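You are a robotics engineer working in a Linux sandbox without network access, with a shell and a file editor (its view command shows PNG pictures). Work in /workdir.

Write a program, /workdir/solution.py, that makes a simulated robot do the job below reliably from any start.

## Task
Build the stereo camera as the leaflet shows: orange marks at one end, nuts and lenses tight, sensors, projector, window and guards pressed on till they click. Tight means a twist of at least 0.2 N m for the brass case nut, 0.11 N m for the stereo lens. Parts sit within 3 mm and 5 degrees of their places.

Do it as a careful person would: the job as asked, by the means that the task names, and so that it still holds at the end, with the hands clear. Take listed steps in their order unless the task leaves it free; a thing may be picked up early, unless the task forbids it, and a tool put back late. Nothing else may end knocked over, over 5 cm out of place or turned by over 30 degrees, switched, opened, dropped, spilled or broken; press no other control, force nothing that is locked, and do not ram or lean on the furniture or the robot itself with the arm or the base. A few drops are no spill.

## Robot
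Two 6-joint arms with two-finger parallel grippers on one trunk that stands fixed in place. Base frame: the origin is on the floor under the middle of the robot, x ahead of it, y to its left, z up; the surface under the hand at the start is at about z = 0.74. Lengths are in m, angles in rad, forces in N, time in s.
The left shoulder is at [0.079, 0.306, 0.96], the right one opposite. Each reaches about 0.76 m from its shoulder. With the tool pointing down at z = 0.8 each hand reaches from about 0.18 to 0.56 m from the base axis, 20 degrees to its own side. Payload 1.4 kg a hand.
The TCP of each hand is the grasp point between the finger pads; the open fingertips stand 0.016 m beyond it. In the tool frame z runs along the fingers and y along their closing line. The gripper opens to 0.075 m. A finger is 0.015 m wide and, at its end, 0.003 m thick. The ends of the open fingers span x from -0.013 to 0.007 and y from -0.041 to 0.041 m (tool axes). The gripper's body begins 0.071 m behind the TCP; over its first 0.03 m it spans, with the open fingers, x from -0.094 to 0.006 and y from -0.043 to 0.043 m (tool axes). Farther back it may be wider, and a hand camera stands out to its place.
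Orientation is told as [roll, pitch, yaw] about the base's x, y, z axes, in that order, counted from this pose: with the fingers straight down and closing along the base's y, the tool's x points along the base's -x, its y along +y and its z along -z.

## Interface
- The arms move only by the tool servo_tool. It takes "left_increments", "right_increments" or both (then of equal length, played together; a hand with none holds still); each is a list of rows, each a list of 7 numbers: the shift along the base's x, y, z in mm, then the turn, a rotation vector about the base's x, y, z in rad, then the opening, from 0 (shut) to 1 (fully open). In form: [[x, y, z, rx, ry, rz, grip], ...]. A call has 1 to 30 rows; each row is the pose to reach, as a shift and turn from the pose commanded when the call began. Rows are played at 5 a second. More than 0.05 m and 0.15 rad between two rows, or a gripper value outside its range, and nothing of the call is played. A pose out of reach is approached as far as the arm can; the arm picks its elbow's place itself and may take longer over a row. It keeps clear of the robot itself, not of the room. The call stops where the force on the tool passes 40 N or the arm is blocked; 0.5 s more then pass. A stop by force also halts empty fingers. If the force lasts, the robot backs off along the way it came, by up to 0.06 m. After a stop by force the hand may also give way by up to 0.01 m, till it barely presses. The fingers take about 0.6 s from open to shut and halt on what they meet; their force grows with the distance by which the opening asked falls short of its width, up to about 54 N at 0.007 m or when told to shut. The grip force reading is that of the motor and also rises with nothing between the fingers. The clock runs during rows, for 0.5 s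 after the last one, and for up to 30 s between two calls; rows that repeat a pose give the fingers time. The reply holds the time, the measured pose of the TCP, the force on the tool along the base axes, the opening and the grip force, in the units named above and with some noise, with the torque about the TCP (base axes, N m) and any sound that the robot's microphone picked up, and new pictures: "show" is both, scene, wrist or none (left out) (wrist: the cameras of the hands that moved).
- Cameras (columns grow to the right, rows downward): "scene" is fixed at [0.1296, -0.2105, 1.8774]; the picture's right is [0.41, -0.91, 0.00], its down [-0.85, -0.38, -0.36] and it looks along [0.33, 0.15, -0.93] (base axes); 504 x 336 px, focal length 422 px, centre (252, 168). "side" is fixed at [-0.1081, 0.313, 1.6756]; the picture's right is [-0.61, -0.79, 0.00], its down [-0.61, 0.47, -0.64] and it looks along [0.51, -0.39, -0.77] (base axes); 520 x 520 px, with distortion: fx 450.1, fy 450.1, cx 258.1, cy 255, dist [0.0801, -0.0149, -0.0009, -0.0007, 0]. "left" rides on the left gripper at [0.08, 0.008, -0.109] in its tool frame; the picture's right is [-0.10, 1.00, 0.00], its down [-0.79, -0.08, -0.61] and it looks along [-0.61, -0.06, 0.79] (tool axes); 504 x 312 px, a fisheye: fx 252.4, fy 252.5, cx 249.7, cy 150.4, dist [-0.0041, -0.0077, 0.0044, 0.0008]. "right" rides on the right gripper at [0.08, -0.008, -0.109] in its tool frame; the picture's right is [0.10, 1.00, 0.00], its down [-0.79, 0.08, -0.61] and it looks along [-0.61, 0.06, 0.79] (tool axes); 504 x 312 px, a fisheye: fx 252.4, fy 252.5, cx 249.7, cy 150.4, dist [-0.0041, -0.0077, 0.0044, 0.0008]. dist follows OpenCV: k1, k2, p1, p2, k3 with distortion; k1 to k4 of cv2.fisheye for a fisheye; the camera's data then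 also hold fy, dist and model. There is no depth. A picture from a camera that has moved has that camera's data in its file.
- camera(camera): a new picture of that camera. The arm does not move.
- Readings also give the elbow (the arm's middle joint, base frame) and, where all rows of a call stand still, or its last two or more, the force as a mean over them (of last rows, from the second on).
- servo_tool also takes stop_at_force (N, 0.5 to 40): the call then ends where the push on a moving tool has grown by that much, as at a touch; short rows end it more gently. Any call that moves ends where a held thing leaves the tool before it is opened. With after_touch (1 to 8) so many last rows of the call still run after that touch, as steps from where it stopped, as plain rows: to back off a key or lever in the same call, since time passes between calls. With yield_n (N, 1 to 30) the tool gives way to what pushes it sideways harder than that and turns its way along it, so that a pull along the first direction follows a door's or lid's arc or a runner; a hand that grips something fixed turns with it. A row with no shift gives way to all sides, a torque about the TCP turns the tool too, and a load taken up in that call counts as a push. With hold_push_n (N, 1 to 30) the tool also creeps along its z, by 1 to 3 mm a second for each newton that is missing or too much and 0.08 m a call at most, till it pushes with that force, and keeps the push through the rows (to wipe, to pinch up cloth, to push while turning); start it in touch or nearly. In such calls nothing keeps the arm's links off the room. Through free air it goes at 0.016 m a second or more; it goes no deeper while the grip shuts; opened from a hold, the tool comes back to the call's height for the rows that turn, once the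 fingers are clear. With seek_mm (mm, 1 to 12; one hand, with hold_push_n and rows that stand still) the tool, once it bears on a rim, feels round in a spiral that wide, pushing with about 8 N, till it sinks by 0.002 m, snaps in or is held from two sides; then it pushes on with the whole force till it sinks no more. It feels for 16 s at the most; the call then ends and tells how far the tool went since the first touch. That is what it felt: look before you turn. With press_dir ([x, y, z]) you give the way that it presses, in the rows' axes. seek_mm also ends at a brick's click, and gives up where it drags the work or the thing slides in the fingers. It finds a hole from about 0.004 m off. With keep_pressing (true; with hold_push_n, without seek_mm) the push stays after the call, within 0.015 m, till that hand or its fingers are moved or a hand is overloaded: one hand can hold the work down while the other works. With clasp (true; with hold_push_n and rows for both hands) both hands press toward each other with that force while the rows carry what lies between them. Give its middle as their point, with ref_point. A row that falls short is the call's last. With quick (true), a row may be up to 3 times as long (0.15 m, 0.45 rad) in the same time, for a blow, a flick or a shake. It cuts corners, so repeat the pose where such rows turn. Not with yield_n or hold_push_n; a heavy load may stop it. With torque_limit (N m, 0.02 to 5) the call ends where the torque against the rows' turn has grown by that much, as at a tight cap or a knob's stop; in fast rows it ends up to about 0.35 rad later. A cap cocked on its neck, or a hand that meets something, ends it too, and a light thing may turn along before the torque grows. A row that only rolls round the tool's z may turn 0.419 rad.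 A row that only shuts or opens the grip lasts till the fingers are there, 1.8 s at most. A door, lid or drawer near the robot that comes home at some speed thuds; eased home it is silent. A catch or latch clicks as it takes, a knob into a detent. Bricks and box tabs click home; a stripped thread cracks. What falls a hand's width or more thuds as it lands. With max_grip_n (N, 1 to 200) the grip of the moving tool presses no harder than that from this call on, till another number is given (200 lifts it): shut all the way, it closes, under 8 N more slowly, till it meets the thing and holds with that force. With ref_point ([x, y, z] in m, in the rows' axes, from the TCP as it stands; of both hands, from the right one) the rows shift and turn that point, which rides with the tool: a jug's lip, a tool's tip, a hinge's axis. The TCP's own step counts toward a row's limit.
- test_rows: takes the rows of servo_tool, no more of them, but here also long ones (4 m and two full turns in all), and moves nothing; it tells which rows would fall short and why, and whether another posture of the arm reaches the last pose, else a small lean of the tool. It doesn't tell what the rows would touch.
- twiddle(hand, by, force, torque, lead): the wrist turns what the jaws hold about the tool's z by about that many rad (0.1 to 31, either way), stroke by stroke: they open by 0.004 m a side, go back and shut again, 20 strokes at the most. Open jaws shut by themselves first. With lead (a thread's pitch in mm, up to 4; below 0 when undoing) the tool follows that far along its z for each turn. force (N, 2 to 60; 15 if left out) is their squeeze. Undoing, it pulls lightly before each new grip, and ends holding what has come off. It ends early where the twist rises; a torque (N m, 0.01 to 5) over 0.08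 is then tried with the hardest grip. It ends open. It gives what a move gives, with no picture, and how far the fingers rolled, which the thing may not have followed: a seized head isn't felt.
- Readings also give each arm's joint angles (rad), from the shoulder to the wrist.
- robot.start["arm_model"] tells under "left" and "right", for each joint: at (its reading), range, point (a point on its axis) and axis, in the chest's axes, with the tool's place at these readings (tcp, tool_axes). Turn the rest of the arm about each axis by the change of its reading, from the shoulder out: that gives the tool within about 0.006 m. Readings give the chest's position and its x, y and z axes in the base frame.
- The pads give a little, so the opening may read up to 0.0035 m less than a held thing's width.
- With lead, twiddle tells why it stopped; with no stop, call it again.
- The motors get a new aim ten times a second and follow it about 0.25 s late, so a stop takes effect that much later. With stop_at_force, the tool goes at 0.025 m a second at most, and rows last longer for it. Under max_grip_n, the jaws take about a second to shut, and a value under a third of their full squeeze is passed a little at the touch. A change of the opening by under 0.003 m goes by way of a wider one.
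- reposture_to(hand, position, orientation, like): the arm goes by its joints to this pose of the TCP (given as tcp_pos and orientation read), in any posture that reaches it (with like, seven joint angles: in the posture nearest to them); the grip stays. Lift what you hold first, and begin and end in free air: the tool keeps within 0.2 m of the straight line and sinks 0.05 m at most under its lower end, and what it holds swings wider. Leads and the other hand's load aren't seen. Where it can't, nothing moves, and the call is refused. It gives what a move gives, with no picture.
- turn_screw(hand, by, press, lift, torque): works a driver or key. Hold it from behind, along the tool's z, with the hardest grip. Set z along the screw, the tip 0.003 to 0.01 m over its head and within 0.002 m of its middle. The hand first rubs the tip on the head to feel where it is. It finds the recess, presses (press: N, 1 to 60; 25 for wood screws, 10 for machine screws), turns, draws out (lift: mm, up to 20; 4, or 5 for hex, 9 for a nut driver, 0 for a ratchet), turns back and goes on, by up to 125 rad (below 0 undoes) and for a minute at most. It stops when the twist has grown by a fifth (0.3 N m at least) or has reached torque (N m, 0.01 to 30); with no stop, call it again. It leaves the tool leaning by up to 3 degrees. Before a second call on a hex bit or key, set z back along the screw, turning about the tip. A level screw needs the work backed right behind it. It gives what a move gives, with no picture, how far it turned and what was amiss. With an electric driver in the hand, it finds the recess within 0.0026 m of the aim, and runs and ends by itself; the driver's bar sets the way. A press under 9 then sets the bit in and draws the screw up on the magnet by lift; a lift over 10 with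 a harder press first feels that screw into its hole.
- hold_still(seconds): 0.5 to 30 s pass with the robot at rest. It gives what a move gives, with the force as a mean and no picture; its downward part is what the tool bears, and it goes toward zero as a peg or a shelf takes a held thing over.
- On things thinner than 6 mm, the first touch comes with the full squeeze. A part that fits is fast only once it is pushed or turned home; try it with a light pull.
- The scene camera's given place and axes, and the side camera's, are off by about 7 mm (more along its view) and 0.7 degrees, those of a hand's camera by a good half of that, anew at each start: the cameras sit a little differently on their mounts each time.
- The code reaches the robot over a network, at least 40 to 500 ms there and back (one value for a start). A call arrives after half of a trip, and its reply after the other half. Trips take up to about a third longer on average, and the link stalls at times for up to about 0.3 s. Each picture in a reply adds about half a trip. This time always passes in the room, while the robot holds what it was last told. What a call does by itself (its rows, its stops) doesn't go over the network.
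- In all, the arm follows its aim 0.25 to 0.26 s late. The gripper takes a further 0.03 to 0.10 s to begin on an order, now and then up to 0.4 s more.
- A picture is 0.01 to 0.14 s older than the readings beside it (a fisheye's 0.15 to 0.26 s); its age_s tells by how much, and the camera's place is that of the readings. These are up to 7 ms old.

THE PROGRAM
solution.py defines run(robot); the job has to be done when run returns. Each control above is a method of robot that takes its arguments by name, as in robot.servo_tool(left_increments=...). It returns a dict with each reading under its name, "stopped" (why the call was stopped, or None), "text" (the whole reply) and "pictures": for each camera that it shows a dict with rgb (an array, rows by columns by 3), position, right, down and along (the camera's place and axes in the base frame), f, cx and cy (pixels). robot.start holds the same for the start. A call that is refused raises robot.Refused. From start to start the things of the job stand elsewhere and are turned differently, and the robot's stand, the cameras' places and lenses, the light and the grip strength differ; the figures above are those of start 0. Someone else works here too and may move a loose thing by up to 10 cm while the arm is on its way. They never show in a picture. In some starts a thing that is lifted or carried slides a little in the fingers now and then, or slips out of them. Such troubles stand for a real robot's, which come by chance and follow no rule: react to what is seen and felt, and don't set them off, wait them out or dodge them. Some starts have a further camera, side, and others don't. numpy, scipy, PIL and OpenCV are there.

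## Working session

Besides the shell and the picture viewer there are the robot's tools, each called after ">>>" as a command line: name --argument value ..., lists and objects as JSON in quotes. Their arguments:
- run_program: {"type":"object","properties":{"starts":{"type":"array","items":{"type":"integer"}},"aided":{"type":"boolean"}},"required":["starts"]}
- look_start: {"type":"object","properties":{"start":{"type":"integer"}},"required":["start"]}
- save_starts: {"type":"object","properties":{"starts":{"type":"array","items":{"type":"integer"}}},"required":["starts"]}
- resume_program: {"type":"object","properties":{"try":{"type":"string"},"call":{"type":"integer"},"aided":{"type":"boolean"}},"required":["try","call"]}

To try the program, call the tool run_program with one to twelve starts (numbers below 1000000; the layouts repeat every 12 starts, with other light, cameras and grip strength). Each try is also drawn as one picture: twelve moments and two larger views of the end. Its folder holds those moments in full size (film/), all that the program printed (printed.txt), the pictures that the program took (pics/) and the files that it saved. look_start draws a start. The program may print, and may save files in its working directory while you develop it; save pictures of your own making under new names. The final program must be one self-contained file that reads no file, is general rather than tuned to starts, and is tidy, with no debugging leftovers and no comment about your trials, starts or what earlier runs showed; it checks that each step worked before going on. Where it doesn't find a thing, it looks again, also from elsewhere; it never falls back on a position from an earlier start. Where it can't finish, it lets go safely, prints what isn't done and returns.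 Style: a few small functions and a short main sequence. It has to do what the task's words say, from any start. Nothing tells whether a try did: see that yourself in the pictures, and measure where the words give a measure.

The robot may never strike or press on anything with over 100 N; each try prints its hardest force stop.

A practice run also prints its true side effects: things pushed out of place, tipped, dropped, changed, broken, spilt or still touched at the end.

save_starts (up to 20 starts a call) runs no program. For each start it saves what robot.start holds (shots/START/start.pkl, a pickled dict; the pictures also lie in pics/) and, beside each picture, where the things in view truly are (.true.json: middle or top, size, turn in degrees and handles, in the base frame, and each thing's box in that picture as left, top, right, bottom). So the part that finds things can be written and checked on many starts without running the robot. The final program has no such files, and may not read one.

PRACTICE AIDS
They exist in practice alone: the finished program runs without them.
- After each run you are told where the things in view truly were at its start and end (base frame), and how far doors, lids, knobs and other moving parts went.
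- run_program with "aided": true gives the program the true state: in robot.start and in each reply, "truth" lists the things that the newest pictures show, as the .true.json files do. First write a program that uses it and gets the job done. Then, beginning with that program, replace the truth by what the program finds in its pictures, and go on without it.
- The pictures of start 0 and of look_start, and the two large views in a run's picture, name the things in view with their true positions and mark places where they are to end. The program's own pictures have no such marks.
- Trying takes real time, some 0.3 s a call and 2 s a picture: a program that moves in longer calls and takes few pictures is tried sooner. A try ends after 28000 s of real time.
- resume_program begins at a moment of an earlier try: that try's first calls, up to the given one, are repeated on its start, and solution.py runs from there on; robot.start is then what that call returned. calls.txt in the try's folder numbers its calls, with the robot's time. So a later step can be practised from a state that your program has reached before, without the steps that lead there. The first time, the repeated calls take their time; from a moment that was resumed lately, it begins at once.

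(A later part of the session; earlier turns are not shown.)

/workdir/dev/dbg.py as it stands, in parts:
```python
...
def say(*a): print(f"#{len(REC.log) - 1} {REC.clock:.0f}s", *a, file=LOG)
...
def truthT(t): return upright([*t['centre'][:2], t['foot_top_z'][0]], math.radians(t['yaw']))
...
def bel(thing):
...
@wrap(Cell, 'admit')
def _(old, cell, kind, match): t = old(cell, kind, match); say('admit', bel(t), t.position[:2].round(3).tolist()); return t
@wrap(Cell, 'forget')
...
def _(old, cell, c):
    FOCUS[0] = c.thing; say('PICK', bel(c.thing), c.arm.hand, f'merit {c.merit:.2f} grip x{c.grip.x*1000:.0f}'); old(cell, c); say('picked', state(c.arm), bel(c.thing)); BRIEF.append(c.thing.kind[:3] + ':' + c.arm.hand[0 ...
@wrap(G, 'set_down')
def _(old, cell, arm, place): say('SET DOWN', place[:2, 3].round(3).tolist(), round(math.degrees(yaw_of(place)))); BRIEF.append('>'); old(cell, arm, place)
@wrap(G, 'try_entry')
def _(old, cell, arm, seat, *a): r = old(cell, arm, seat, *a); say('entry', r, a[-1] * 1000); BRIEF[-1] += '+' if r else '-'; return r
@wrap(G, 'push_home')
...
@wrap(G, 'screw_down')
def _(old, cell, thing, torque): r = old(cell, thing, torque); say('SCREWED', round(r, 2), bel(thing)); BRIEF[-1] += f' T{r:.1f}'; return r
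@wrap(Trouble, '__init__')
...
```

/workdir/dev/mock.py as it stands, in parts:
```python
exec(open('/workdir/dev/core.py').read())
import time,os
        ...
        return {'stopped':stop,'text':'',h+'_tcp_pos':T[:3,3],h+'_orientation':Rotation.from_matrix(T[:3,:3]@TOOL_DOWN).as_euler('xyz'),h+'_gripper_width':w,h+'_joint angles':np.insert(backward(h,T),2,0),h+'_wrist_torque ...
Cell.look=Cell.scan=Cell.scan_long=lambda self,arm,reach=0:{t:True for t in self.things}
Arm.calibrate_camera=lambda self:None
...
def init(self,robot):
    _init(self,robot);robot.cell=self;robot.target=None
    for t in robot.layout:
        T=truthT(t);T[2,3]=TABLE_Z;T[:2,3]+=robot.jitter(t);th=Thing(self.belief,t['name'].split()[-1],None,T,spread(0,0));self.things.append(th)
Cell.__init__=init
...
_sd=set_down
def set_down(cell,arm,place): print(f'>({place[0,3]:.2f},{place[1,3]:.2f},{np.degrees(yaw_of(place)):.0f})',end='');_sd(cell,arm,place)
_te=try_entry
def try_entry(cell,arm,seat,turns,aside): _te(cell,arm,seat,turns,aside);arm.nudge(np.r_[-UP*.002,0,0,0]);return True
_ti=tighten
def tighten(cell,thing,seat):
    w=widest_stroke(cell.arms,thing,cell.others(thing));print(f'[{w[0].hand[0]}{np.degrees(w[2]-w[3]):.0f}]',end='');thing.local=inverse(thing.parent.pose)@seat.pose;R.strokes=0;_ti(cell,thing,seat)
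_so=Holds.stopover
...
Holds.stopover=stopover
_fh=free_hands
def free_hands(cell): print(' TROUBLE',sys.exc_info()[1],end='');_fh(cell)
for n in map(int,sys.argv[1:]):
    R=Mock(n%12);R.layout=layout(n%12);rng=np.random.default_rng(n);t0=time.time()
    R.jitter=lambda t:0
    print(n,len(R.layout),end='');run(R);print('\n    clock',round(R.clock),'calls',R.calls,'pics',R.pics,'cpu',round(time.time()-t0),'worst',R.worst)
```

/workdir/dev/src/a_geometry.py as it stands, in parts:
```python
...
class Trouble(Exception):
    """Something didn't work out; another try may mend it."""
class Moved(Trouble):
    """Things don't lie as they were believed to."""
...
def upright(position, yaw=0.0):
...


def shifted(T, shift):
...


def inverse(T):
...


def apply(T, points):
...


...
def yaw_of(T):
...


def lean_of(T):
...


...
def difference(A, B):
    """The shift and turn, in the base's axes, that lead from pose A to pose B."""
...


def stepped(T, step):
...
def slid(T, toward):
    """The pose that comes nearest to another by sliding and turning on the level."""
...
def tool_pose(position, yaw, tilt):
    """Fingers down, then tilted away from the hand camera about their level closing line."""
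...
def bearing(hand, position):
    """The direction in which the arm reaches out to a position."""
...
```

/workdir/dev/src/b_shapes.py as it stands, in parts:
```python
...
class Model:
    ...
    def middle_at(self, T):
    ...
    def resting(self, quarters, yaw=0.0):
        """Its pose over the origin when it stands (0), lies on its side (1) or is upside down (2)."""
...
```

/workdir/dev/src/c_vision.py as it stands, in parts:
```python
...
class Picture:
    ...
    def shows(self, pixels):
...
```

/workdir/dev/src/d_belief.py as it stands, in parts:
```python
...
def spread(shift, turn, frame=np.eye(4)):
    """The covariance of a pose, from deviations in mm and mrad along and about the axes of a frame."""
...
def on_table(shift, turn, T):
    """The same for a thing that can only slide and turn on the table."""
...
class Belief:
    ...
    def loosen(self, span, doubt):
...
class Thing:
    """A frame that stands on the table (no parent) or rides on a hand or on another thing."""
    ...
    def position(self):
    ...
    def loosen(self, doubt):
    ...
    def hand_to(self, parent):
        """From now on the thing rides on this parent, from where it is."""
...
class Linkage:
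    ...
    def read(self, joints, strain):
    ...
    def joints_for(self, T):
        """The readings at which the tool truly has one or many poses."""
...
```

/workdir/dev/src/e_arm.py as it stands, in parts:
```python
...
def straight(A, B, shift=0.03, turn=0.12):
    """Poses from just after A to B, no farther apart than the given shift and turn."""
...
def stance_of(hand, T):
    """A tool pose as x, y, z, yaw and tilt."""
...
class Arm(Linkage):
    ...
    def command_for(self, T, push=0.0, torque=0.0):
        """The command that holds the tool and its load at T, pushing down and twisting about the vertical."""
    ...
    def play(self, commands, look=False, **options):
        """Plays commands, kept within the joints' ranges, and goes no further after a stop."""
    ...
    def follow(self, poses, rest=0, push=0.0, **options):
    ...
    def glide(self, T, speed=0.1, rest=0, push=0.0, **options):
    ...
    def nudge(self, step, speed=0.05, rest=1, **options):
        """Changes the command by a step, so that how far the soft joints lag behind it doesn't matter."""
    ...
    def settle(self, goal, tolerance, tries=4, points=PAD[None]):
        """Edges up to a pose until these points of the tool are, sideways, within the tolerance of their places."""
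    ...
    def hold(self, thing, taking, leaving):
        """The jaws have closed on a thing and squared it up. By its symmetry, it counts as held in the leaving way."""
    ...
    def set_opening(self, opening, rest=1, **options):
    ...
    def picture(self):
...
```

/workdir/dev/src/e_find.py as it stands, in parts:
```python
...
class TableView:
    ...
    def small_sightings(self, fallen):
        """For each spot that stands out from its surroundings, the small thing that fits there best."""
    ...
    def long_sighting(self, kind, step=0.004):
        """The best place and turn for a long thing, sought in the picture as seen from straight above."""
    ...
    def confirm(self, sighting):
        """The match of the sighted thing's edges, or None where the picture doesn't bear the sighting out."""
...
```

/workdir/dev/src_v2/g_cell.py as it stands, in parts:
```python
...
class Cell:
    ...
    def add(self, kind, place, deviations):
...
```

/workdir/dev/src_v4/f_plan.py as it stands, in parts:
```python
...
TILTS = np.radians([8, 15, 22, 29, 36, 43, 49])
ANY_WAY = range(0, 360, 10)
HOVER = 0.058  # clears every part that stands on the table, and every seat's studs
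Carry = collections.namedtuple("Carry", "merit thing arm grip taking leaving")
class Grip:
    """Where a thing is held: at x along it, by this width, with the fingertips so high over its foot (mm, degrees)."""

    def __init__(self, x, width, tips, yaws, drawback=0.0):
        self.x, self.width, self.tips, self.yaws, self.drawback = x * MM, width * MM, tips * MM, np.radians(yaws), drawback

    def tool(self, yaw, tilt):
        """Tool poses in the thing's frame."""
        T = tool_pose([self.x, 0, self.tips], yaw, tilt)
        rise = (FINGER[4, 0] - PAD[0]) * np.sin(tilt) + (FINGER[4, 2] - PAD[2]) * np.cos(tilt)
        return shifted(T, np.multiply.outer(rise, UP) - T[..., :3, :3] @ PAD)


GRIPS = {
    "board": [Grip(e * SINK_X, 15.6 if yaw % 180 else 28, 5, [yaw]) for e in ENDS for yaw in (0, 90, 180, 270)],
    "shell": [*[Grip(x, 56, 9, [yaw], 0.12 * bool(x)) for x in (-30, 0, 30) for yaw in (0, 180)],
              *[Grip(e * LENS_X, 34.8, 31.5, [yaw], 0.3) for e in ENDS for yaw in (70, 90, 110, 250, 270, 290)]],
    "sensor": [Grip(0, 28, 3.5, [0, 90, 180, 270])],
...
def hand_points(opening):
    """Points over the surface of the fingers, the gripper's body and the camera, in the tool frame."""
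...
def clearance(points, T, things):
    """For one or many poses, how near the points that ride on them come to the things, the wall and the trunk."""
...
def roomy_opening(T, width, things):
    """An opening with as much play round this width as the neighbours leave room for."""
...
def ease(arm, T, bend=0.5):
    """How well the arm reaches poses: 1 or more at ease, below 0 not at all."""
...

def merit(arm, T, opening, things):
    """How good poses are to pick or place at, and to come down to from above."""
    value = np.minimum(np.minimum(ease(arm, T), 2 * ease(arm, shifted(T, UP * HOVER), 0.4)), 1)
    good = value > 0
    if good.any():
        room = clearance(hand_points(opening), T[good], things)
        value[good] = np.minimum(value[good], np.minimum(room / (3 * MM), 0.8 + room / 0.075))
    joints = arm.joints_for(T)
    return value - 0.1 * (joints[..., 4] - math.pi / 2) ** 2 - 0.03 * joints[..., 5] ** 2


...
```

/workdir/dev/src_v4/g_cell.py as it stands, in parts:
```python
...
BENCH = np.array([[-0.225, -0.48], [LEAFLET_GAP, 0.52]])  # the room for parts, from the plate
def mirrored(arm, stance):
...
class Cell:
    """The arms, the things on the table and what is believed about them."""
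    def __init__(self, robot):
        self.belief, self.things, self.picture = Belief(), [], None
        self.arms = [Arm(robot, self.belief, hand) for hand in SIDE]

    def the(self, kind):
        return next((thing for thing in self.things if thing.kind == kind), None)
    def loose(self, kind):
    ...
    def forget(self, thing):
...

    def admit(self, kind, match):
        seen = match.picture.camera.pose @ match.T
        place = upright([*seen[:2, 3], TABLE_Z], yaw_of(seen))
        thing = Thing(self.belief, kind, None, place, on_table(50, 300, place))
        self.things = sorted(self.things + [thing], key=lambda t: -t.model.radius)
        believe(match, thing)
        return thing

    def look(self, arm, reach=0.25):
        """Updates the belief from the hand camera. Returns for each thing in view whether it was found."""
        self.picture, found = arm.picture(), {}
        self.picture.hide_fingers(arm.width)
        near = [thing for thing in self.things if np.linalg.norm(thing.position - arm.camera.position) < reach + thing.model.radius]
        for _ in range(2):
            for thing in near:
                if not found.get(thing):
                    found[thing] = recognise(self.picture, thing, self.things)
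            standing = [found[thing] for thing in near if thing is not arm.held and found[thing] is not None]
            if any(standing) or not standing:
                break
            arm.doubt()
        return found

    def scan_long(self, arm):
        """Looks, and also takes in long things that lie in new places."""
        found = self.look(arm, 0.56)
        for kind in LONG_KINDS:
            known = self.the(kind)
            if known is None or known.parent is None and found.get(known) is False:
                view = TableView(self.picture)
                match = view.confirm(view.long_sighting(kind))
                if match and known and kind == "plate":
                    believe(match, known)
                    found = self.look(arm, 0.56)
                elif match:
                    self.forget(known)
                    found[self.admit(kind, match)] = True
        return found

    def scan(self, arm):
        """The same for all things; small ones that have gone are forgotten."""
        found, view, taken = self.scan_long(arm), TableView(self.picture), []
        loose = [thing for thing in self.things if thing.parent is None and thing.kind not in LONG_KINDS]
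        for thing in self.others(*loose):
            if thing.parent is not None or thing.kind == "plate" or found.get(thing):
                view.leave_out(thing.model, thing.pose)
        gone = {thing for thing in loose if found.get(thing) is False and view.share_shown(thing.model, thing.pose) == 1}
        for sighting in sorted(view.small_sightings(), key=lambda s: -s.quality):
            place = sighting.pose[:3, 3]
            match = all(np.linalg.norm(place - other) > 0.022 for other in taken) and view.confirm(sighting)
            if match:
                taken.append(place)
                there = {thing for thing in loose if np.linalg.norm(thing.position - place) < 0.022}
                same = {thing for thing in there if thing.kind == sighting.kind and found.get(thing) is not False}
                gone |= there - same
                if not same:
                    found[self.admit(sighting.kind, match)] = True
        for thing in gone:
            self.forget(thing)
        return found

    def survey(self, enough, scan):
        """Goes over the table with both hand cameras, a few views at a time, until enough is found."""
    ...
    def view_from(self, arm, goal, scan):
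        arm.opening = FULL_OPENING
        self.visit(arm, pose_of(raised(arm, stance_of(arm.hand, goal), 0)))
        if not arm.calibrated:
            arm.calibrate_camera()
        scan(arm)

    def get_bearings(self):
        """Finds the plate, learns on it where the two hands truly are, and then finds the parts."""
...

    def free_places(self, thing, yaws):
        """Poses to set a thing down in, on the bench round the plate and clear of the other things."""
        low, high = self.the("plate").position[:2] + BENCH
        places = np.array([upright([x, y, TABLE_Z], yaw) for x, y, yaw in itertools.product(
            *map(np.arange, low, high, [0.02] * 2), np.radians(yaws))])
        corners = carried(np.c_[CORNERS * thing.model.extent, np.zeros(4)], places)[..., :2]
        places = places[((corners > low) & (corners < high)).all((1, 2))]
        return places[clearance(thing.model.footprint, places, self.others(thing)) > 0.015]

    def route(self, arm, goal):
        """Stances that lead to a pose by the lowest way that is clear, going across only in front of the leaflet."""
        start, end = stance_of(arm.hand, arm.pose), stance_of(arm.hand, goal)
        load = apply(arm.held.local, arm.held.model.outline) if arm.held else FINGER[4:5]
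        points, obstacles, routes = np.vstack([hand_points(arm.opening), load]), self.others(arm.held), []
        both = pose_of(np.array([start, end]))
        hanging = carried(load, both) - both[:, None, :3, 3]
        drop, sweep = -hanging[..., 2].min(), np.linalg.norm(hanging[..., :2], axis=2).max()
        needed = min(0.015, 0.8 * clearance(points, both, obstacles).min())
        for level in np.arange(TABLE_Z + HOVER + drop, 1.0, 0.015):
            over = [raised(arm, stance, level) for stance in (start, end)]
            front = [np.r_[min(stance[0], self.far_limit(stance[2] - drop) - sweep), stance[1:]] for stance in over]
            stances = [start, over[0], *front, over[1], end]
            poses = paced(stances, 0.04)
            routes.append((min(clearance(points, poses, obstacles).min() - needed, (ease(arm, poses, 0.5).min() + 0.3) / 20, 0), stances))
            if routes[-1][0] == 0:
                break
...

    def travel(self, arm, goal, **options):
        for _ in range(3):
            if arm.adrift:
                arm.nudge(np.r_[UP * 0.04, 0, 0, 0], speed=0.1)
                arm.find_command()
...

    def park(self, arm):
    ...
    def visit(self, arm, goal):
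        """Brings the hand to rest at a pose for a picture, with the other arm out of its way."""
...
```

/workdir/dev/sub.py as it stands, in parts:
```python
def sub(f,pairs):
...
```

```bash
cd /workdir; cat > /tmp/e1.py <<'E'
import sys; sys.path.insert(0,'/workdir/dev')
from sub import sub
sub('f_plan.py',[
('''ANY_WAY = range(0, 360, 10)
''','''FALLEN_TILTS = np.radians([-131, -41, 22, 49, 112, 139, 202, -68])  # against the thing's own axis
ANY_WAY = range(0, 360, 10)
'''),
('''    """Where a thing is held: at x along it, by this width, with the fingertips so high over its foot (mm, degrees)."""

    def __init__(self, x, width, tips, yaws, drawback=0.0):
        self.x, self.width, self.tips, self.yaws, self.drawback = x * MM, width * MM, tips * MM, np.radians(yaws), drawback
''','''    """Where a thing is held: at x along it, by this width, with the fingertips so high over its foot (mm, degrees).
    Some grips hide the seat from the hand's camera; they only serve to bring the thing to a better place."""

    def __init__(self, x, width, tips, yaws, drawback=0.0, hides_seat=False):
        self.x, self.width, self.tips, self.yaws = x * MM, width * MM, tips * MM, np.radians(yaws)
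        self.drawback, self.hides_seat = drawback, hides_seat
'''),
('''GRIPS = {
    "board": [Grip(e * SINK_X, 15.6 if yaw % 180 else 28, 5, [yaw]) for e in ENDS for yaw in (0, 90, 180, 270)],
''','''class FallenGrip(Grip):
    """A grip near a small thing's middle that keeps the fingertips off the table however the thing rests."""

    def __init__(self, kind):
        usual, model = GRIPS[kind][0], MODELS[kind]
        super().__init__(0, usual.width / MM, 0, np.degrees(usual.yaws))
        self.middle, self.room = UP * model.height / 2, np.r_[model.extent, model.height / 2] - 2.5 * MM

    def tool(self, yaw, tilt):
        tips = apply(tool_pose([0, 0, 0], 0, tilt), FINGER[4:7:2] - PAD)
        x, _, z = self.middle + np.clip(0, -self.room - tips.min(0), self.room - tips.max(0))
        T = tool_pose(np.stack([x * np.cos(yaw), x * np.sin(yaw), z + 0 * yaw], -1), yaw, tilt)
        return shifted(T, -T[..., :3, :3] @ PAD)


GRIPS = {
    "board": [*[Grip(e * SINK_X, 15.6, 5, [yaw]) for e in ENDS for yaw in (90, 270)],
              *[Grip(e * SINK_X, 28, 5, [yaw], hides_seat=True) for e in ENDS for yaw in (0, 180)]],
'''),
("*[Grip(e * LENS_X, 34.8, 31.5, [yaw], 0.3) for","*[Grip(e * LENS_X, 34.8, 31.5, [yaw], 0.3, hides_seat=True) for"),
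])
s=open('/workdir/dev/src/f_plan.py').read()
s=s[:s.index('def merit(')]+'''def merit(arm, T, opening, things, hover=HOVER):
    """How good poses are to pick or place at, and to come down to from above."""
    value = np.full(T.shape[:-2], -9.0)
    level = (np.abs(T[..., 2, 1]) < 0.15) & (T[..., 2, 2] < -0.55) & (T[..., 2, 0] < 0.7)
    T = T[level]
    worth = np.minimum(np.minimum(ease(arm, T), 2 * ease(arm, shifted(T, UP * hover), 0.4)), 1)
    good = worth > 0
    if good.any():
        room = clearance(hand_points(opening), T[good], things)
        worth[good] = np.minimum(worth[good], np.minimum(room / (3 * MM), 0.8 + room / 0.075))
    for mishap in arm.mishaps:
        worth -= 0.25 * np.exp(-(((T - mishap)[:, :2, 3] / 0.04) ** 2).sum(1) - 2 * ((T - mishap)[:, :3, :3] ** 2).sum((1, 2)))
    joints = arm.joints_for(T)
    value[level] = worth - 0.1 * (joints[:, 4] - math.pi / 2) ** 2 - 0.03 * joints[:, 5] ** 2
    return value


class Holds:
    """All the ways to hold a thing: by either arm, with each grip, at each tilt."""

    def __init__(self, arms, thing, obstacles):
        self.thing, self.obstacles = thing, obstacles
        grips, tilts = ([FallenGrip(thing.kind)], FALLEN_TILTS) if thing.quarters else (GRIPS[thing.kind], TILTS)
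        self.ways = list(itertools.product(arms, grips, tilts))
        self.first, self.taking = self.rate(thing.pose[None], 10 * MM, obstacles)

    def rate(self, places, play, obstacles, swing=0.0, hover=HOVER):
        """For each way and each place of the thing, the best merit and the tool's pose on the thing that has it."""
        values, tools = [], []
        for arm, grip, tilt in self.ways:
            turned = grip.tool(grip.yaws, tilt)
            value = merit(arm, places[:, None] @ turned, grip.width + play, obstacles, hover)
            for turn in swing * np.array([-1, -0.5, 0.5, 1]) if swing else ():
                there = merit(arm, places[:, None] @ grip.tool(grip.yaws + turn, tilt), grip.width, obstacles)
                value = np.minimum(value, np.maximum(there + 0.3, np.minimum(value / 3, 0.3) if abs(turn) > 0.5 else -9))
            values.append(value.max(1) - 0.3 * (tilt - 0.35) ** 2 * (self.thing.quarters == 0) - grip.drawback)
            tools.append(turned[value.argmax(1)])
        return np.array(values), np.array(tools)

    def rate_place(self, place):
        return self.rate(place[None], 3 * MM, self.obstacles)

    def rate_seat(self, seat):
        values, tools = self.rate(seat.pose[None], 3 * MM, self.obstacles, max(seat.step.turns), max(seat.hover, HOVER))
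        return values - [[9 * grip.hides_seat] for _, grip, _ in self.ways], tools

    def carry(self, last, leaving):
        """The best way to take the thing to a place that has been rated."""
        value = np.minimum(self.first, last)[:, 0]
        best = np.argmax(value + 0.2 * np.maximum(self.first, last)[:, 0])
        return Carry(value[best], self.thing, *self.ways[best][:2], self.taking[best, 0], leaving[best, 0])

    def stopover(self, places, last):
        """Of the places, the best one to set the thing down and take it anew on the way to a rated place, with its merit."""
        for obstacles in ([], self.obstacles):
            between = self.rate(places, 12 * MM, obstacles)[0]
            there, onward = np.minimum(self.first, between).max(0), np.minimum(between, last).max(0)
            value = np.minimum(there, onward)
            order = np.argsort(-value - 0.2 * np.maximum(there, onward) - 0.1 * between.max(0))[:60]
            places = places[order]
        return value[order[0]], places[0]


def widest_stroke(arms, kind, position, obstacles):
    """The arm, tilt and range of yaws that turn a round thing farthest in one stroke."""
    grip, strokes = GRIPS[kind][0], []
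    for arm, tilt in itertools.product(arms, TILTS):
        yaws = bearing(arm.hand, position) + np.radians(np.arange(-110, 111, 5))
        tools = shifted(grip.tool(yaws, tilt), position)
        good = ((ease(arm, tools) > 0.4) & (ease(arm, shifted(tools, UP * (MODELS[kind].height - grip.tips + 0.012)), 0.4) > 0)
                & (clearance(hand_points(grip.width + 9 * MM), tools, obstacles) > 2.2 * MM))
        runs = [yaws[list(run)] for usable, run in itertools.groupby(range(len(yaws)), good.__getitem__) if usable]
        runs = [run[max(0, len(run) - 34) // 2:][:34] for run in runs if len(run) > 4]
        strokes += [(np.ptp(run) - 0.6 * abs(tilt - 0.3) - 0.3 * len(arm.mishaps), arm, tilt, run[-1], run[0]) for run in runs]
    if not strokes:
        raise Trouble(f"there is no room to turn the {kind}")
    return max(strokes, key=lambda stroke: stroke[0])[1:]
'''
open('/workdir/dev/src/f_plan.py','w').write(s)

sub('g_cell.py',[
('''        self.arms = [Arm(robot, self.belief, hand) for hand in SIDE]
''','''        self.arms = [Arm(robot, self.belief, hand) for hand in SIDE]
        self.busy, self.fallen = self.arms[0], set()  # the arm that moved last, and the kinds of which one may have fallen over
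'''),
('''    def admit(self, kind, match):
        seen = match.picture.camera.pose @ match.T
        place = upright([*seen[:2, 3], TABLE_Z], yaw_of(seen))
        thing = Thing(self.belief, kind, None, place, on_table(50, 300, place))
''','''    def admit(self, sighting, match):
        place = slid(sighting.pose, match.picture.camera.pose @ match.T)
        thing = Thing(self.belief, sighting.kind, None, place, on_table(50, 300, place))
'''),
("Returns for each thing in view whether it was found.","Returns for each thing in view how well it shows."),
("found.get(known) is False:","found.get(known) == 0:"),
('''                match = view.confirm(view.long_sighting(kind))
''','''                sighting = view.long_sighting(kind)
                match = view.confirm(sighting)
'''),
("found[self.admit(kind, match)] = True","found[self.admit(sighting, match)] = match.score"),
("found.get(thing) is False and view","found.get(thing) == 0 and view"),
("view.small_sightings()","view.small_sightings(self.fallen)"),
("place = sighting.pose[:3, 3]","place = MODELS[sighting.kind].middle_at(sighting.pose)"),
("np.linalg.norm(thing.position - place) < 0.022}","np.linalg.norm(thing.model.middle_at(thing.pose) - place) < 0.022}"),
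('''                same = {thing for thing in there if thing.kind == sighting.kind and found.get(thing) is not False}
''','''                same = {thing for thing in there if thing.kind == sighting.kind and found.get(thing) != 0
                        and (thing.pose[:3, 2] @ sighting.pose[:3, 2] > 0.7 or (found.get(thing) or 0) > match.score)}
'''),
("found[self.admit(sighting.kind, match)] = True","found[self.admit(sighting, match)] = match.score"),
("        scan(arm)\n\n    def get_bearings","        return scan(arm)\n\n    def get_bearings"),
('''    def free_places(self, thing, yaws):
        """Poses to set a thing down in, on the bench round the plate and clear of the other things."""
        low, high = self.the("plate").position[:2] + BENCH
        places = np.array([upright([x, y, TABLE_Z], yaw) for x, y, yaw in itertools.product(
            *map(np.arange, low, high, [0.02] * 2), np.radians(yaws))])
''','''    def free_places(self, thing, yaws, quarters=0, step=0.02):
        """Poses to set a thing down in, on the bench round the plate and clear of the other things."""
        low, high = self.the("plate").position[:2] + BENCH
        turned = [thing.model.resting(quarters, yaw) for yaw in np.radians(yaws)]
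        places = np.array([shifted(T, [x, y, TABLE_Z]) for x, y, T in itertools.product(*map(np.arange, low, high, [step] * 2), turned)])
'''),
("needed = min(0.015, 0.8 * clearance","needed = min(0.025 if sweep > 0.1 else 0.015, 0.8 * clearance"),
('''    def travel(self, arm, goal, **options):
''','''    def travel(self, arm, goal, **options):
        self.busy = arm
'''),
])
E
python /tmp/e1.py; cat > dev/src/h_job.py <<'E'


# ---------------------------------------------------------------- picking up and setting down

STOP_YAWS = {"board": range(0, 360, 15), "shell": range(0, 360, 15), "sensor": [0, 30, 60]}


def straddle(cell, arm, thing, tool):
    """Brings the open fingers down round a thing from above it, to the pose that tool() gives."""
    top = apply(thing.pose, thing.model.outline)[:, 2].max() - apply(tool(), FINGER)[:, 2].min()

    def over(up):
        return shifted(tool(), UP * up)

    arm.glide(over(top + 0.012), rest=3, look=True)
    if cell.look(arm).get(thing) == 0 and thing.parent is None:
        cell.forget(thing)
        raise Moved(f"the {thing.kind} is no longer where it lay")
    arm.settle(lambda: over(top + 0.006), 1.5 * MM)
    arm.nudge(difference(arm.pose, over(0.005)))
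    arm.nudge(difference(arm.pose, over(0)), rest=3, look=True)
    cell.look(arm)
    arm.settle(tool, 2 * MM, 2)
    if np.linalg.norm(apply(arm.pose, PAD) - apply(tool(), PAD)) > 7 * MM:
        raise Trouble(f"the fingers don't get round the {thing.kind}")


def pick_up(cell, carry):
    """Takes a loose thing and lifts it."""
    _, thing, arm, grip, taking, leaving = carry
    planned, arm.opening = thing.position, min(FULL_OPENING, grip.width + 16 * MM)
    cell.visit(arm, shifted(thing.pose @ taking, UP * HOVER))
    if not cell.scan(arm).get(thing) or thing not in cell.things:
        cell.forget(thing)
        raise Moved(f"the {thing.kind} is no longer where it lay")
    tool, others = thing.pose @ taking, cell.others(thing)
    if np.linalg.norm(thing.position - planned) > 0.02 or clearance(hand_points(grip.width + 5 * MM), tool, others) < 0:
        raise Moved(f"the {thing.kind} doesn't lie as it seemed to")
    arm.opening = min(FULL_OPENING, roomy_opening(tool, grip.width, others))
    straddle(cell, arm, thing, lambda: thing.pose @ taking)
    arm.set_opening(0, 3, max_grip_n=200)
    if abs(arm.width + MM - grip.width) > 3 * MM:
        arm.set_opening(grip.width + 16 * MM, 2)
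        cell.forget(thing)
        raise Trouble(f"the fingers didn't close on the {thing.kind}")
    arm.hold(thing, taking, leaving)
    arm.glide(shifted(arm.pose, UP * 0.04), speed=0.07, rest=3, look=True)
    cell.look(arm)


def let_go(cell, arm):
    """Opens round the held thing, which then counts as loose, and lifts the hand clear."""
    thing, opening = arm.held, roomy_opening(arm.pose, arm.held_width + MM, cell.others(arm.held))
    arm.held = None
    arm.glide(arm.pose, rest=1)
    thing.hand_to(None)
    arm.set_opening(opening, 3)
    arm.glide(shifted(arm.pose, UP * 0.05), rest=3, look=True)


def set_down(cell, arm, place):
    """Puts the held thing on the table."""
    thing = arm.held

    def over(up):
        return shifted(place, UP * up) @ inverse(thing.local)

    cell.visit(arm, over(HOVER))
    cell.scan(arm)
    if min(clearance(thing.model.footprint, place, cell.others(thing)) - 5 * MM,
           clearance(hand_points(arm.width), over(0), cell.others(thing)) + MM) < 0:
        raise Moved("something lies where the part was to be set down")
    arm.glide(over(0.015), rest=3, look=True)
    cell.look(arm)
    arm.glide(over(0), speed=0.04, push=2.5, rest=3)
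    let_go(cell, arm)
    thing.put(None, slid(place, thing.pose), on_table(3, 30, place))
    if cell.look(arm).get(thing) == 0:
        cell.forget(thing)
        cell.fallen.add(thing.kind)


def put_aside(cell, arm):
    """Sets the held thing down at a near free place."""
    thing = arm.held
    quarters = np.argmin([(thing.model.resting(k) @ inverse(thing.local))[2, 2] for k in range(3)]) if thing.kind in cell.fallen else 0
    for _ in range(3):
        places = cell.free_places(thing, range(0, 360, 15), quarters)
        tools = places @ inverse(thing.local)
        value = merit(arm, tools, arm.held_width + 12 * MM, cell.others(thing)) - np.linalg.norm(tools[:, :3, 3] - arm.pose[:3, 3], axis=1)
        with contextlib.suppress(Moved):
            return set_down(cell, arm, places[value.argmax()])
    raise Trouble("there is no place to set the part down")


def way_up(cell, holds):
    """Where to carry a fallen part to have it a quarter turn nearer to upright, or first to where that can be done."""
    goals, stops = (cell.free_places(holds.thing, range(0, 360, 30) if k == 1 else [0], k, 0.05)
                    for k in holds.thing.quarters - np.array([1, 0]))
    last = holds.rate(goals, 12 * MM, holds.obstacles)[0]
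    value = np.minimum(holds.first, last).max(0)
    if value.max() > 0.25:
        return goals[np.argmax(value + 0.2 * last.max(0))]
    return holds.stopover(stops, last.max(1, keepdims=True))[1]


def next_carry(cell, seat):
    """The best way to take a part toward its seat, and the place on the table where it has to stop, if any."""
    things = cell.loose(seat.step.kind)
    things = [thing for thing in things if seat.is_under(thing)] or [thing for thing in things if not thing.quarters] or things
    options = [Holds(cell.arms, thing, cell.others(thing)) for thing in things]
    carry, holds = max(((holds.carry(*holds.rate_seat(seat)), holds) for holds in options), key=lambda pair: pair[0].merit)
    if carry.thing.quarters:
        place = way_up(cell, holds)
    elif carry.merit < 0.3:
        value, place = holds.stopover(cell.free_places(carry.thing, STOP_YAWS.get(seat.step.kind, [0])), holds.rate_seat(seat)[0])
        place = place if value > carry.merit + 0.15 else None
    else:
        place = None
    return (carry, None) if place is None else (holds.carry(*holds.rate_place(place)), place)


def fetch(cell, seat):
    """Gets a part into a hand that can take it to the seat, by way of stops on the table if need be."""
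    kind = seat.step.kind
    for _ in range(10):
        cell.survey(lambda: cell.loose(kind), cell.scan)
        if not cell.loose(kind):
            raise Trouble(f"no {kind} is to be seen")
        carry, place = next_carry(cell, seat)
        if carry.merit < -0.3:
            cell.forget(carry.thing)
            raise Trouble(f"the {kind} is out of reach")
        try:
            pick_up(cell, carry)
            if place is None:
                return carry.arm
            set_down(cell, carry.arm, place)
        except Moved:
            cell.fallen.add(kind)
            free_hands(cell)
    raise Trouble(f"the {kind} can't be picked up")


def free_hands(cell):
    for arm in cell.arms:
        if arm.held:
            with contextlib.suppress(Slipped):
                put_aside(cell, arm)
        for thing in cell.things[:]:
            if thing.parent is arm:
                cell.forget(thing)


# ---------------------------------------------------------------- fitting a part

# A part's seat lies at x and z on its base; on the way down the part has to pass rims this high above it (mm).
Step = collections.namedtuple("Step", "kind base x z rims turns clicks torque", defaults=([0], False, None))
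WIGGLE, SWEEP = [0, 0.12, -0.12, 0], np.arange(-0.85, 0.9, 0.14)
STEPS = [
    Step("board", "plate", 0, 17.3, [42.7]),
    *[Step("sensor", "board", e * LENS_X, 1.7, [5.6], [0, 0.05, -0.05, 0], True) for e in ENDS],
    Step("projector", "board", 0, 1.7, [5.6], SWEEP, True),
    *[Step("spacer", "plate", e * STUD_X, 19.3, [40.7], WIGGLE) for e in ENDS],
    Step("shell", "plate", 0, 14.3, [20]),
    *[Step("nut", "plate", e * STUD_X, 44.5, [15.5], WIGGLE, torque=0.2) for e in ENDS],
    *[Step("lens", "shell", e * LENS_X, 32.6, [5.4], WIGGLE, torque=0.11) for e in ENDS],
    Step("window", "shell", 0, 25.7, [4.8], WIGGLE, True),
    *[Step("guard", "shell", e * LENS_X, 30.5, [41, 7.5], WIGGLE, True) for e in ENDS],
]
THREAD_LENGTH = {"nut": 5.3 * MM, "lens": 2.6 * MM}
# Tries to get past a rim: how far beside the seat to aim (mm), and how hard to land (N).
LANDINGS = [(0, 0, 3), (0, 0, 5), (0, 0, 8), (1.2, 0, 6), (-1.2, 0, 6), (0, 1.2, 6), (0, -1.2, 6)]
SEAT_VIEWS = np.array([[-0.04, 0.04, 0.14, -0.2, 0.2], [-0.03, 0.05, 0.11, -0.8, 0.35]])  # from the seat


class Seat:
    """The place of one step's part on what is built so far."""

    def __init__(self, cell, step):
        self.step, self.base, self.long = step, cell.the(step.base), step.kind in LONG_KINDS
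        self.local, self.thread = upright([step.x * MM, 0, step.z * MM]), THREAD_LENGTH.get(step.kind, 0)
        self.holes = np.array([[e * STUD_X * MM, 0, 0] for e in ENDS]) * self.long
        self.hover = HOVER + 0.012 if self.long else HOVER if step.rims[0] > 16 else 0.04

    @property
    def pose(self):
        return self.base.pose @ self.local

    def offsets(self, thing):
        """How far the thing's holes are from their places."""
        return apply(inverse(self.pose) @ thing.pose, self.holes) - self.holes

    def height(self, thing):
        return self.offsets(thing)[:, 2].max()

    def is_under(self, thing):
        return np.abs(self.offsets(thing)[:, :2]).max() < 0.015

    def tool(self, thing, up, turn=0.0, aside=(0, 0)):
        """Where the hand holds the thing this high over the seat."""
        return self.pose @ upright([*aside, up], turn) @ inverse(thing.local)

    def assume(self, thing, up):
        """Takes the thing to sit this high over the seat, within the play that it has there."""
        thing.put(self.base, shifted(self.local, UP * up), spread([0.7, 0.7, 0.3], [2, 2, 6 if self.long else 30]))


def try_entry(cell, arm, seat, rim, turns, aside, push):
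    """Lines the held part up just over a rim, lands it, and twists it there. Returns whether it sank in."""
    thing, goal = arm.held, lambda up: seat.tool(thing, rim + up, turns[0], aside)
    arm.glide(goal(0.008))
    arm.glide(goal(0.003), rest=3, look=True)
    cell.look(arm)
    arm.settle(lambda: goal(0.004), MM if seat.long else 0.6 * MM, 7, apply(thing.local, seat.holes))
    start = seat.offsets(thing)[:, 2].mean()
    bias = difference(arm.command_for(goal(start - rim)), arm.command) * [1, 1, 0, 1, 1, 1]

    def command(up, turn, force):
        return stepped(arm.command_for(seat.tool(thing, up, turn, aside), force), bias)

    path = [command(up, turns[0], 0) for up in np.linspace(start, rim - MM, 4)[1:]]
    path += [command(rim - MM, turns[0], force) for force in range(1, push + 1)]
    for turn in [*turns[1:], None]:
        arm.play(path + path[-1:] * 2, look=True)
        cell.look(arm)
        if seat.height(thing) < rim - 1.8 * MM or arm.clicked:
            return True
        if turn is not None:
            bias[:2] += 0.6 * (apply(seat.pose, [*aside, 0]) - thing.position)[:2]
            path = straight(arm.command, command(rim - MM, turn, 0.8 * push), 1, 0.06)
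    return False


def push_home(cell, arm, seat):
    """Slides the entered part down and presses it, harder and harder if it is to click. Returns whether it is home."""
    thing, clicks = arm.held, seat.step.clicks
    turn = 0 if seat.long or thing.kind == "sensor" else yaw_of(inverse(seat.pose) @ thing.pose)
    if seat.height(thing) > seat.thread + 0.006:
        arm.glide(seat.tool(thing, seat.thread + 0.002, turn), speed=0.03)
    for push in (5, 8, 12, 16, 20) if clicks else (2.5, 5):
        arm.glide(seat.tool(thing, seat.thread, turn), speed=0.04, push=push, rest=3, look=True)
        cell.look(arm)
        home = arm.clicked if clicks else seat.height(thing) < seat.thread + (3.5 if seat.long else 2.2) * MM
        if home or arm.adrift:
            break
    if not arm.adrift:
        arm.glide(seat.tool(thing, max(seat.thread, seat.height(thing)), turn), speed=0.06, push=2, rest=1)
    return home


def hover_over(cell, arm, seat):
    """Holds the part over its seat. Where it hides all that is built, the hand first looks past it."""
    cell.visit(arm, seat.tool(arm.held, seat.hover))
    found = cell.look(arm)
    if not found.get(seat.base) and not found.get(cell.the("plate")):
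        arm.glide(shifted(seat.tool(arm.held, seat.hover), [-0.06, 0, 0]), rest=3, look=True)
        cell.look(arm)
        arm.glide(seat.tool(arm.held, seat.hover), rest=2)


def insert(cell, arm, seat):
    """Brings the held part onto its seat."""
    thing, rims = arm.held, [rim * MM for rim in seat.step.rims]
    turns = [turn for turn in seat.step.turns if abs(turn) < 0.3 or ease(arm, seat.tool(thing, rims[0] + 0.008, turn)) > 0]
    hover_over(cell, arm, seat)
    arm.clicked, misfits = False, 0
    for count, (x, y, push) in enumerate(LANDINGS):
        aside, push = np.array([x, y]) * MM * (1.6 if seat.long else 1), min(push, 4 if seat.long else 8)
        if arm.adrift:
            rims = [rim * MM for rim in seat.step.rims]
            hover_over(cell, arm, seat)
        while try_entry(cell, arm, seat, rims[0], turns, aside, push):
            if len(rims) > 1:
                rims.pop(0)
            elif push_home(cell, arm, seat):
                return
            else:
                misfits += 1
                break
        if misfits > 1 or count > 1 and len(turns) < len(seat.step.turns):
            break
        turns.reverse()
    raise Trouble(f"the {thing.kind} doesn't go onto its seat")


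def screw_down(cell, thing, seat, torque):
    """Turns a nut or lens, stroke by stroke, until it resists with this torque. Returns how far the hand turned it."""
    arm, tilt, first, last = widest_stroke(cell.arms, thing.kind, seat.pose[:3, 3], cell.others(thing))
    grip, turned = GRIPS[thing.kind][0], 0.0

    def at(yaw):
        return shifted(grip.tool(yaw, tilt), thing.position - UP * min(0, seat.height(thing)))

    arm.opening = grip.width + 9 * MM
    cell.visit(arm, shifted(at(first), UP * (thing.model.height - grip.tips + 0.015)))
    cell.look(arm)
    straddle(cell, arm, thing, lambda: at(first))
    while turned < 60:
        arm.set_opening(0, 1, max_grip_n=50 if thing.kind == "nut" else 35)
        yaws = np.linspace(first, last, 1 + math.ceil((first - last) / 0.135))
        if abs(arm.width + MM - grip.width) < 4 * MM:
            arm.follow(map(at, yaws[1:]), push=3 if turned < 5 else 1.5, rest=1, torque_limit=torque)
        turned += first - stance_of(arm.hand, arm.pose)[3]
        thing.loosen(spread([0.1, 0.1, 1], 1))
        slipped = abs(arm.width + MM - grip.width) > 4 * MM
        if slipped or arm.adrift:
            arm.set_opening(grip.width + 9 * MM, 2, max_grip_n=200)
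            if slipped:
                raise Trouble(f"the fingers didn't hold the {thing.kind}")
            return turned
        arm.glide(arm.pose)
        arm.opening = grip.width + 9 * MM
        arm.play([arm.command] + [arm.command_for(at(yaw)) for yaw in [*yaws[::-2], first, first]], quick=True, look=True, max_grip_n=200)
        cell.look(arm)
        arm.settle(lambda: at(first), 3 * MM, 2)
    raise Trouble(f"the {thing.kind} turns without getting tight")


def tighten(cell, thing, seat):
    """Screws the part down until, taken anew, it hardly yields to well over its torque."""
    for _ in range(5):
        if screw_down(cell, thing, seat, seat.step.torque + 0.1) < 0.7 and seat.height(thing) < 2.5 * MM:
            return seat.assume(thing, 0)
    raise Trouble(f"the {thing.kind} doesn't get tight")


def is_seated(cell, arm, thing, seat, least=0.0):
    """Whether the part is seen on its seat, by at least this score. In doubt, the hand looks from other sides."""
    for view in [None] * (not seat.long) + list(SEAT_VIEWS):
        seat.assume(thing, seat.thread)
        found = cell.look(arm) if view is None else cell.view_from(arm, shifted(mirrored(arm, view), seat.pose[:3, 3]), cell.look)
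        if (found.get(thing) or 0) > least and np.abs(seat.offsets(thing) - UP * seat.thread).max() < 2.5 * MM:
            seat.assume(thing, seat.thread)
            return True
    thing.hand_to(None)
    if (found.get(thing) or 0) <= least:
        cell.forget(thing)
    return False


def place_part(cell, seat):
    """Fetches a part and leaves it on its seat."""
    arm = fetch(cell, seat)
    thing, least = arm.held, 0.0
    try:
        insert(cell, arm, seat)
        let_go(cell, arm)
    except Slipped:
        if not seat.is_under(thing):
            raise
        least = 0.75
    if not is_seated(cell, arm, thing, seat, least):
        raise Trouble(f"the {thing.kind} doesn't sit on its seat")
    if seat.step.clicks and not arm.clicked:
        thing.hand_to(None)
        raise Trouble(f"the {thing.kind} hasn't clicked")
    thing.fast = True
    return thing


def persist(cell, kind, action, *arguments):
    """Does something, and after a mishap begins it anew with empty hands, in another way if there is one."""
    for arm in cell.arms:
        arm.mishaps.clear()
    for tries_left in range(5, -1, -1):
        try:
            free_hands(cell)
            return action(cell, *arguments)
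        except Trouble as trouble:
            cell.fallen.add(kind)
            if not isinstance(trouble, Slipped):
                cell.busy.mishaps.append(cell.busy.pose)
            if not tries_left:
                raise


def fit(cell, step):
    """Carries out one step of the leaflet."""
    seat = Seat(cell, step)
    thing = persist(cell, step.kind, place_part, seat)
    if step.torque:
        persist(cell, step.kind, tighten, thing, seat)


def run(robot):
    cell, steps = Cell(robot), list(STEPS)
    try:
        persist(cell, "plate", Cell.get_bearings)
        while steps:
            fit(cell, steps[0])
            steps.pop(0)
    except (Trouble, robot.Refused) as trouble:
        print(f"Stopped, as {trouble}. Not fitted: {', '.join(step.kind for step in steps)}.")
    with contextlib.suppress(Trouble, robot.Refused):
        free_hands(cell)
        for arm in cell.arms:
            cell.park(arm)
E
cat > /tmp/e1.py <<'E'
import sys; sys.path.insert(0,'/workdir/dev')
from sub import sub
sub('/workdir/dev/dbg.py',[
("def _(old, cell, kind, match): t = old(cell, kind, match); say('admit', bel(t), t.position[:2].round(3).tolist()); return t","def _(old, cell, s, match): t = old(cell, s, match); say('admit', bel(t), t.position[:2].round(3).tolist(), f'q{s.quality:.2f} s{match.score:.2f}'); return t"),
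("say('entry', r, a[-1] * 1000)","say('entry', r, a[-2] * 1000, a[-1])"),
("def _(old, cell, thing, torque): r = old(cell, thing, torque)","def _(old, cell, thing, *a): r = old(cell, thing, *a)"),
("BRIEF.append('>')","BRIEF.append('>' + '/' * round(lean_of(place) / 1.57))"),
("BRIEF.append(c.thing.kind[:3] + ':' + c.arm.hand[0])","BRIEF.append(c.thing.kind[:3] + ':' + c.arm.hand[0])"),
])
sub('/workdir/dev/mock.py',[
("def try_entry(cell,arm,seat,turns,aside): _te(cell,arm,seat,turns,aside);arm.nudge(np.r_[-UP*.002,0,0,0]);return True","def try_entry(cell,arm,seat,*a): _te(cell,arm,seat,*a);arm.nudge(np.r_[-UP*.002,0,0,0]);return True\n_ph=push_home\ndef push_home(cell,arm,seat): arm.clicked=True;return _ph(cell,arm,seat)"),
("widest_stroke(cell.arms,thing,cell.others(thing))","widest_stroke(cell.arms,thing.kind,seat.pose[:3,3],cell.others(thing))"),
("""_fh=free_hands
def free_hands(cell): print(' TROUBLE',sys.exc_info()[1],end='');_fh(cell)
""","""Trouble.__init__=lambda s,m:(print(' TROUBLE',m,end=''),Exception.__init__(s,m))[1]
"""),
("{t:True for t in self.things}","{t:1 for t in self.things}"),
("T=truthT(t);T[2,3]=TABLE_Z;","T=truthT(t);T[2,3]=TABLE_Z;T=T@MODELS[t['name'].split()[-1]].resting(robot.fall(t));"),
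("R.jitter=lambda t:0","R.jitter=lambda t:0;R.fall=lambda t:rng.integers(2 if 'spacer' in t['name'] else 3)*(n>=100 and t['name'].split()[-1] not in LONG_KINDS)"),
("{np.degrees(yaw_of(place)):.0f})'","{np.degrees(yaw_of(place)):.0f}{\"/\"*round(lean_of(place)/1.57)})'"),
])
E
python /tmp/e1.py; (OMP_NUM_THREADS=1 python dev/mock.py 0 1 2 3 4 5 > /tmp/m1.txt 2>&1 &  OMP_NUM_THREADS=1 python dev/mock.py 6 7 8 9 10 11 > /tmp/m2.txt 2>&1; wait); cat /tmp/m1.txt /tmp/m2.txt
```

```text
0 15 <238 src1.0 v0.86> boa:l1.0>(0.29,-0.22,-90) boa:r0.9 sen:r0.8 sen:r0.6 pro:r0.6 spa:l0.9 spa:r0.9 <670 src0.7 v0.69> she:r0.7>(0.33,-0.14,105) she:r0.8 nut:l0.8[r165] nut:l0.5[r165] len:r0.9[r165] len:r0.9[r165] win:r0.7 gua:r0.9 gua:r0.9
    clock 1029 calls 464 pics 235 cpu 15 worst (np.float64(0.0022), 'window', 'push_home')
1 15 boa:l0.9 sen:l0.8 sen:l0.8 pro:l0.6 spa:l0.9 spa:l0.9 she:r0.8 nut:l0.8[l165] nut:l0.8[r150] len:l0.9[l165] len:r0.9[l140] win:l0.7 gua:l0.8 gua:r0.9
    clock 958 calls 436 pics 221 cpu 8 worst (np.float64(0.0005), 'projector', 'let_go')
2 15 boa:r0.9 sen:r0.8 sen:r0.8 pro:l0.4 spa:l0.9 spa:r0.9 she:r0.9 nut:l0.8[l165] nut:r0.8[r165] len:r0.9[r165] len:r0.9[r165] win:r0.7 gua:r0.9 gua:r0.9
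    clock 953 calls 433 pics 221 cpu 10 worst (np.float64(0.0002), 'projector', 'let_go')
3 15 <522 src1.0 v0.85> boa:l1.0>(0.45,0.20,165) boa:l0.9 sen:l0.8 sen:r0.8 pro:l0.6 spa:l0.9 spa:r0.9 <798 src0.7 v0.67> she:r0.7>(0.55,-0.36,90) she:r0.9 nut:l0.8[l165] nut:l0.8[r165] len:r0.9[l165] len:r0.9[r165] win:l0.7 gua:r0.9 gua:r0.9
    clock 1033 calls 465 pics 235 cpu 14 worst (np.float64(0.0005), 'projector', 'let_go')
4 15 <176 src0.9 v0.82> boa:l0.8>(0.50,0.23,0) boa:l0.9 sen:l0.8 sen:l0.8 <465 src1.0 v0.29> pro:l0.3 spa:l0.9 spa:l0.9 <1060 src1.0 v0.84> she:r1.0>(0.40,0.13,60) she:l0.8 nut:l0.8[l165] nut:l0.8[r165] len:l0.9[l160] len:r0.9[r150] win:l0.7 gua:r0.9 gua:r0.9
    clock 1030 calls 466 pics 235 cpu 15 worst (np.float64(0.0001), 'window', 'travel')
5 15 <280 src1.0 v0.86> boa:l0.9>(0.44,0.49,-165) boa:l0.9 sen:l0.8 sen:l0.8 <492 src1.0 v0.29> pro:l0.3 spa:l0.9 spa:r0.9 <664 src0.7 v0.69> she:r0.7>(0.56,-0.29,105) she:r0.8 nut:l0.8[l165] nut:l0.8[r165] len:r0.9[l160] len:r0.9[r150] win:l0.7 gua:r0.9 gua:r0.9
    clock 1022 calls 464 pics 235 cpu 16 worst (np.float64(0.0001), 'window', 'travel')
6 15 boa:l0.9 sen:l0.8 sen:l0.7 <446 src1.0 v0.29> pro:l0.3 spa:l0.9 spa:l0.8 <1190 src0.7 v0.70> she:r0.7>(0.56,-0.36,105) she:r0.8 nut:l0.8[l165] nut:r0.8[r165] len:r0.9[l150] len:r0.9[r160] win:r0.7 gua:r0.9 gua:r0.9
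    clock 971 calls 445 pics 225 cpu 15 worst (np.float64(-0.0005), 'projector', 'let_go')
7 15 <180 src0.1 v0.08> boa:l0.1 sen:l0.8 sen:l0.7 <486 src1.0 v0.22> pro:l0.2 spa:l0.9 spa:r0.9 <770 src0.6 v0.39> she:r0.6>(0.45,-0.03,-75) she:l0.4 nut:l0.8[l150] nut:l0.8[r140] len:l0.9[l140] len:r0.9[r120] win:l0.7 gua:r0.8 gua:r0.9
    clock 972 calls 445 pics 225 cpu 15 worst (np.float64(-0.0015), 'window', 'travel')
8 15 <346 src1.0 v0.85> boa:l0.9>(0.39,0.18,-15) boa:r0.8 sen:r0.8 sen:r0.8 pro:l0.3 spa:l0.9 spa:r0.8 she:r0.9 nut:l0.8[r165] nut:l0.5[r165] len:r0.9[r165] len:r0.9[r165] win:r0.7 gua:r0.9 gua:r0.9
    clock 1001 calls 451 pics 228 cpu 11 worst (np.float64(-0.001), 'projector', 'let_go')
9 15 boa:l0.8 sen:r0.8 sen:r0.8 pro:l0.3 spa:r0.9 spa:l0.5 <812 src0.7 v0.70> she:r0.7>(0.35,-0.12,-75) she:r0.9 nut:l0.8[r165] nut:r0.8[r165] len:r0.9[r165] len:r0.9[r165] win:r0.7 gua:r0.9 gua:r0.9
    clock 992 calls 450 pics 228 cpu 12 worst (np.float64(-0.001), 'projector', 'let_go')
10 15 <218 src1.0 v0.85> boa:l1.0>(0.31,0.09,75) boa:r0.8 sen:l0.8 sen:l0.7 pro:l0.3 spa:r0.9 spa:r0.9 <1128 src0.7 v0.70> she:r0.7>(0.35,-0.11,-75) she:l0.9 nut:l0.8[l165] nut:l0.8[r165] len:r0.9[r160] len:r0.9[r165] win:r0.7 gua:r0.9 gua:r0.9
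    clock 1024 calls 462 pics 235 cpu 16 worst (np.float64(-0.001), 'projector', 'let_go')
11 15 <322 src0.9 v0.86> boa:l0.9>(0.46,0.49,-165) boa:l0.9 sen:l0.8 sen:l0.8 <528 src1.0 v0.29> pro:l0.3 spa:l0.9 spa:l0.9 <910 src0.7 v0.62> she:r0.6>(0.44,-0.15,150) she:r0.8 nut:l0.8[l165] nut:l0.8[r165] len:r0.9[l160] len:r0.9[r150] win:r0.7 gua:r0.9 gua:r0.9
    clock 1004 calls 461 pics 235 cpu 16 worst (np.float64(0.0002), 'window', 'travel')
```

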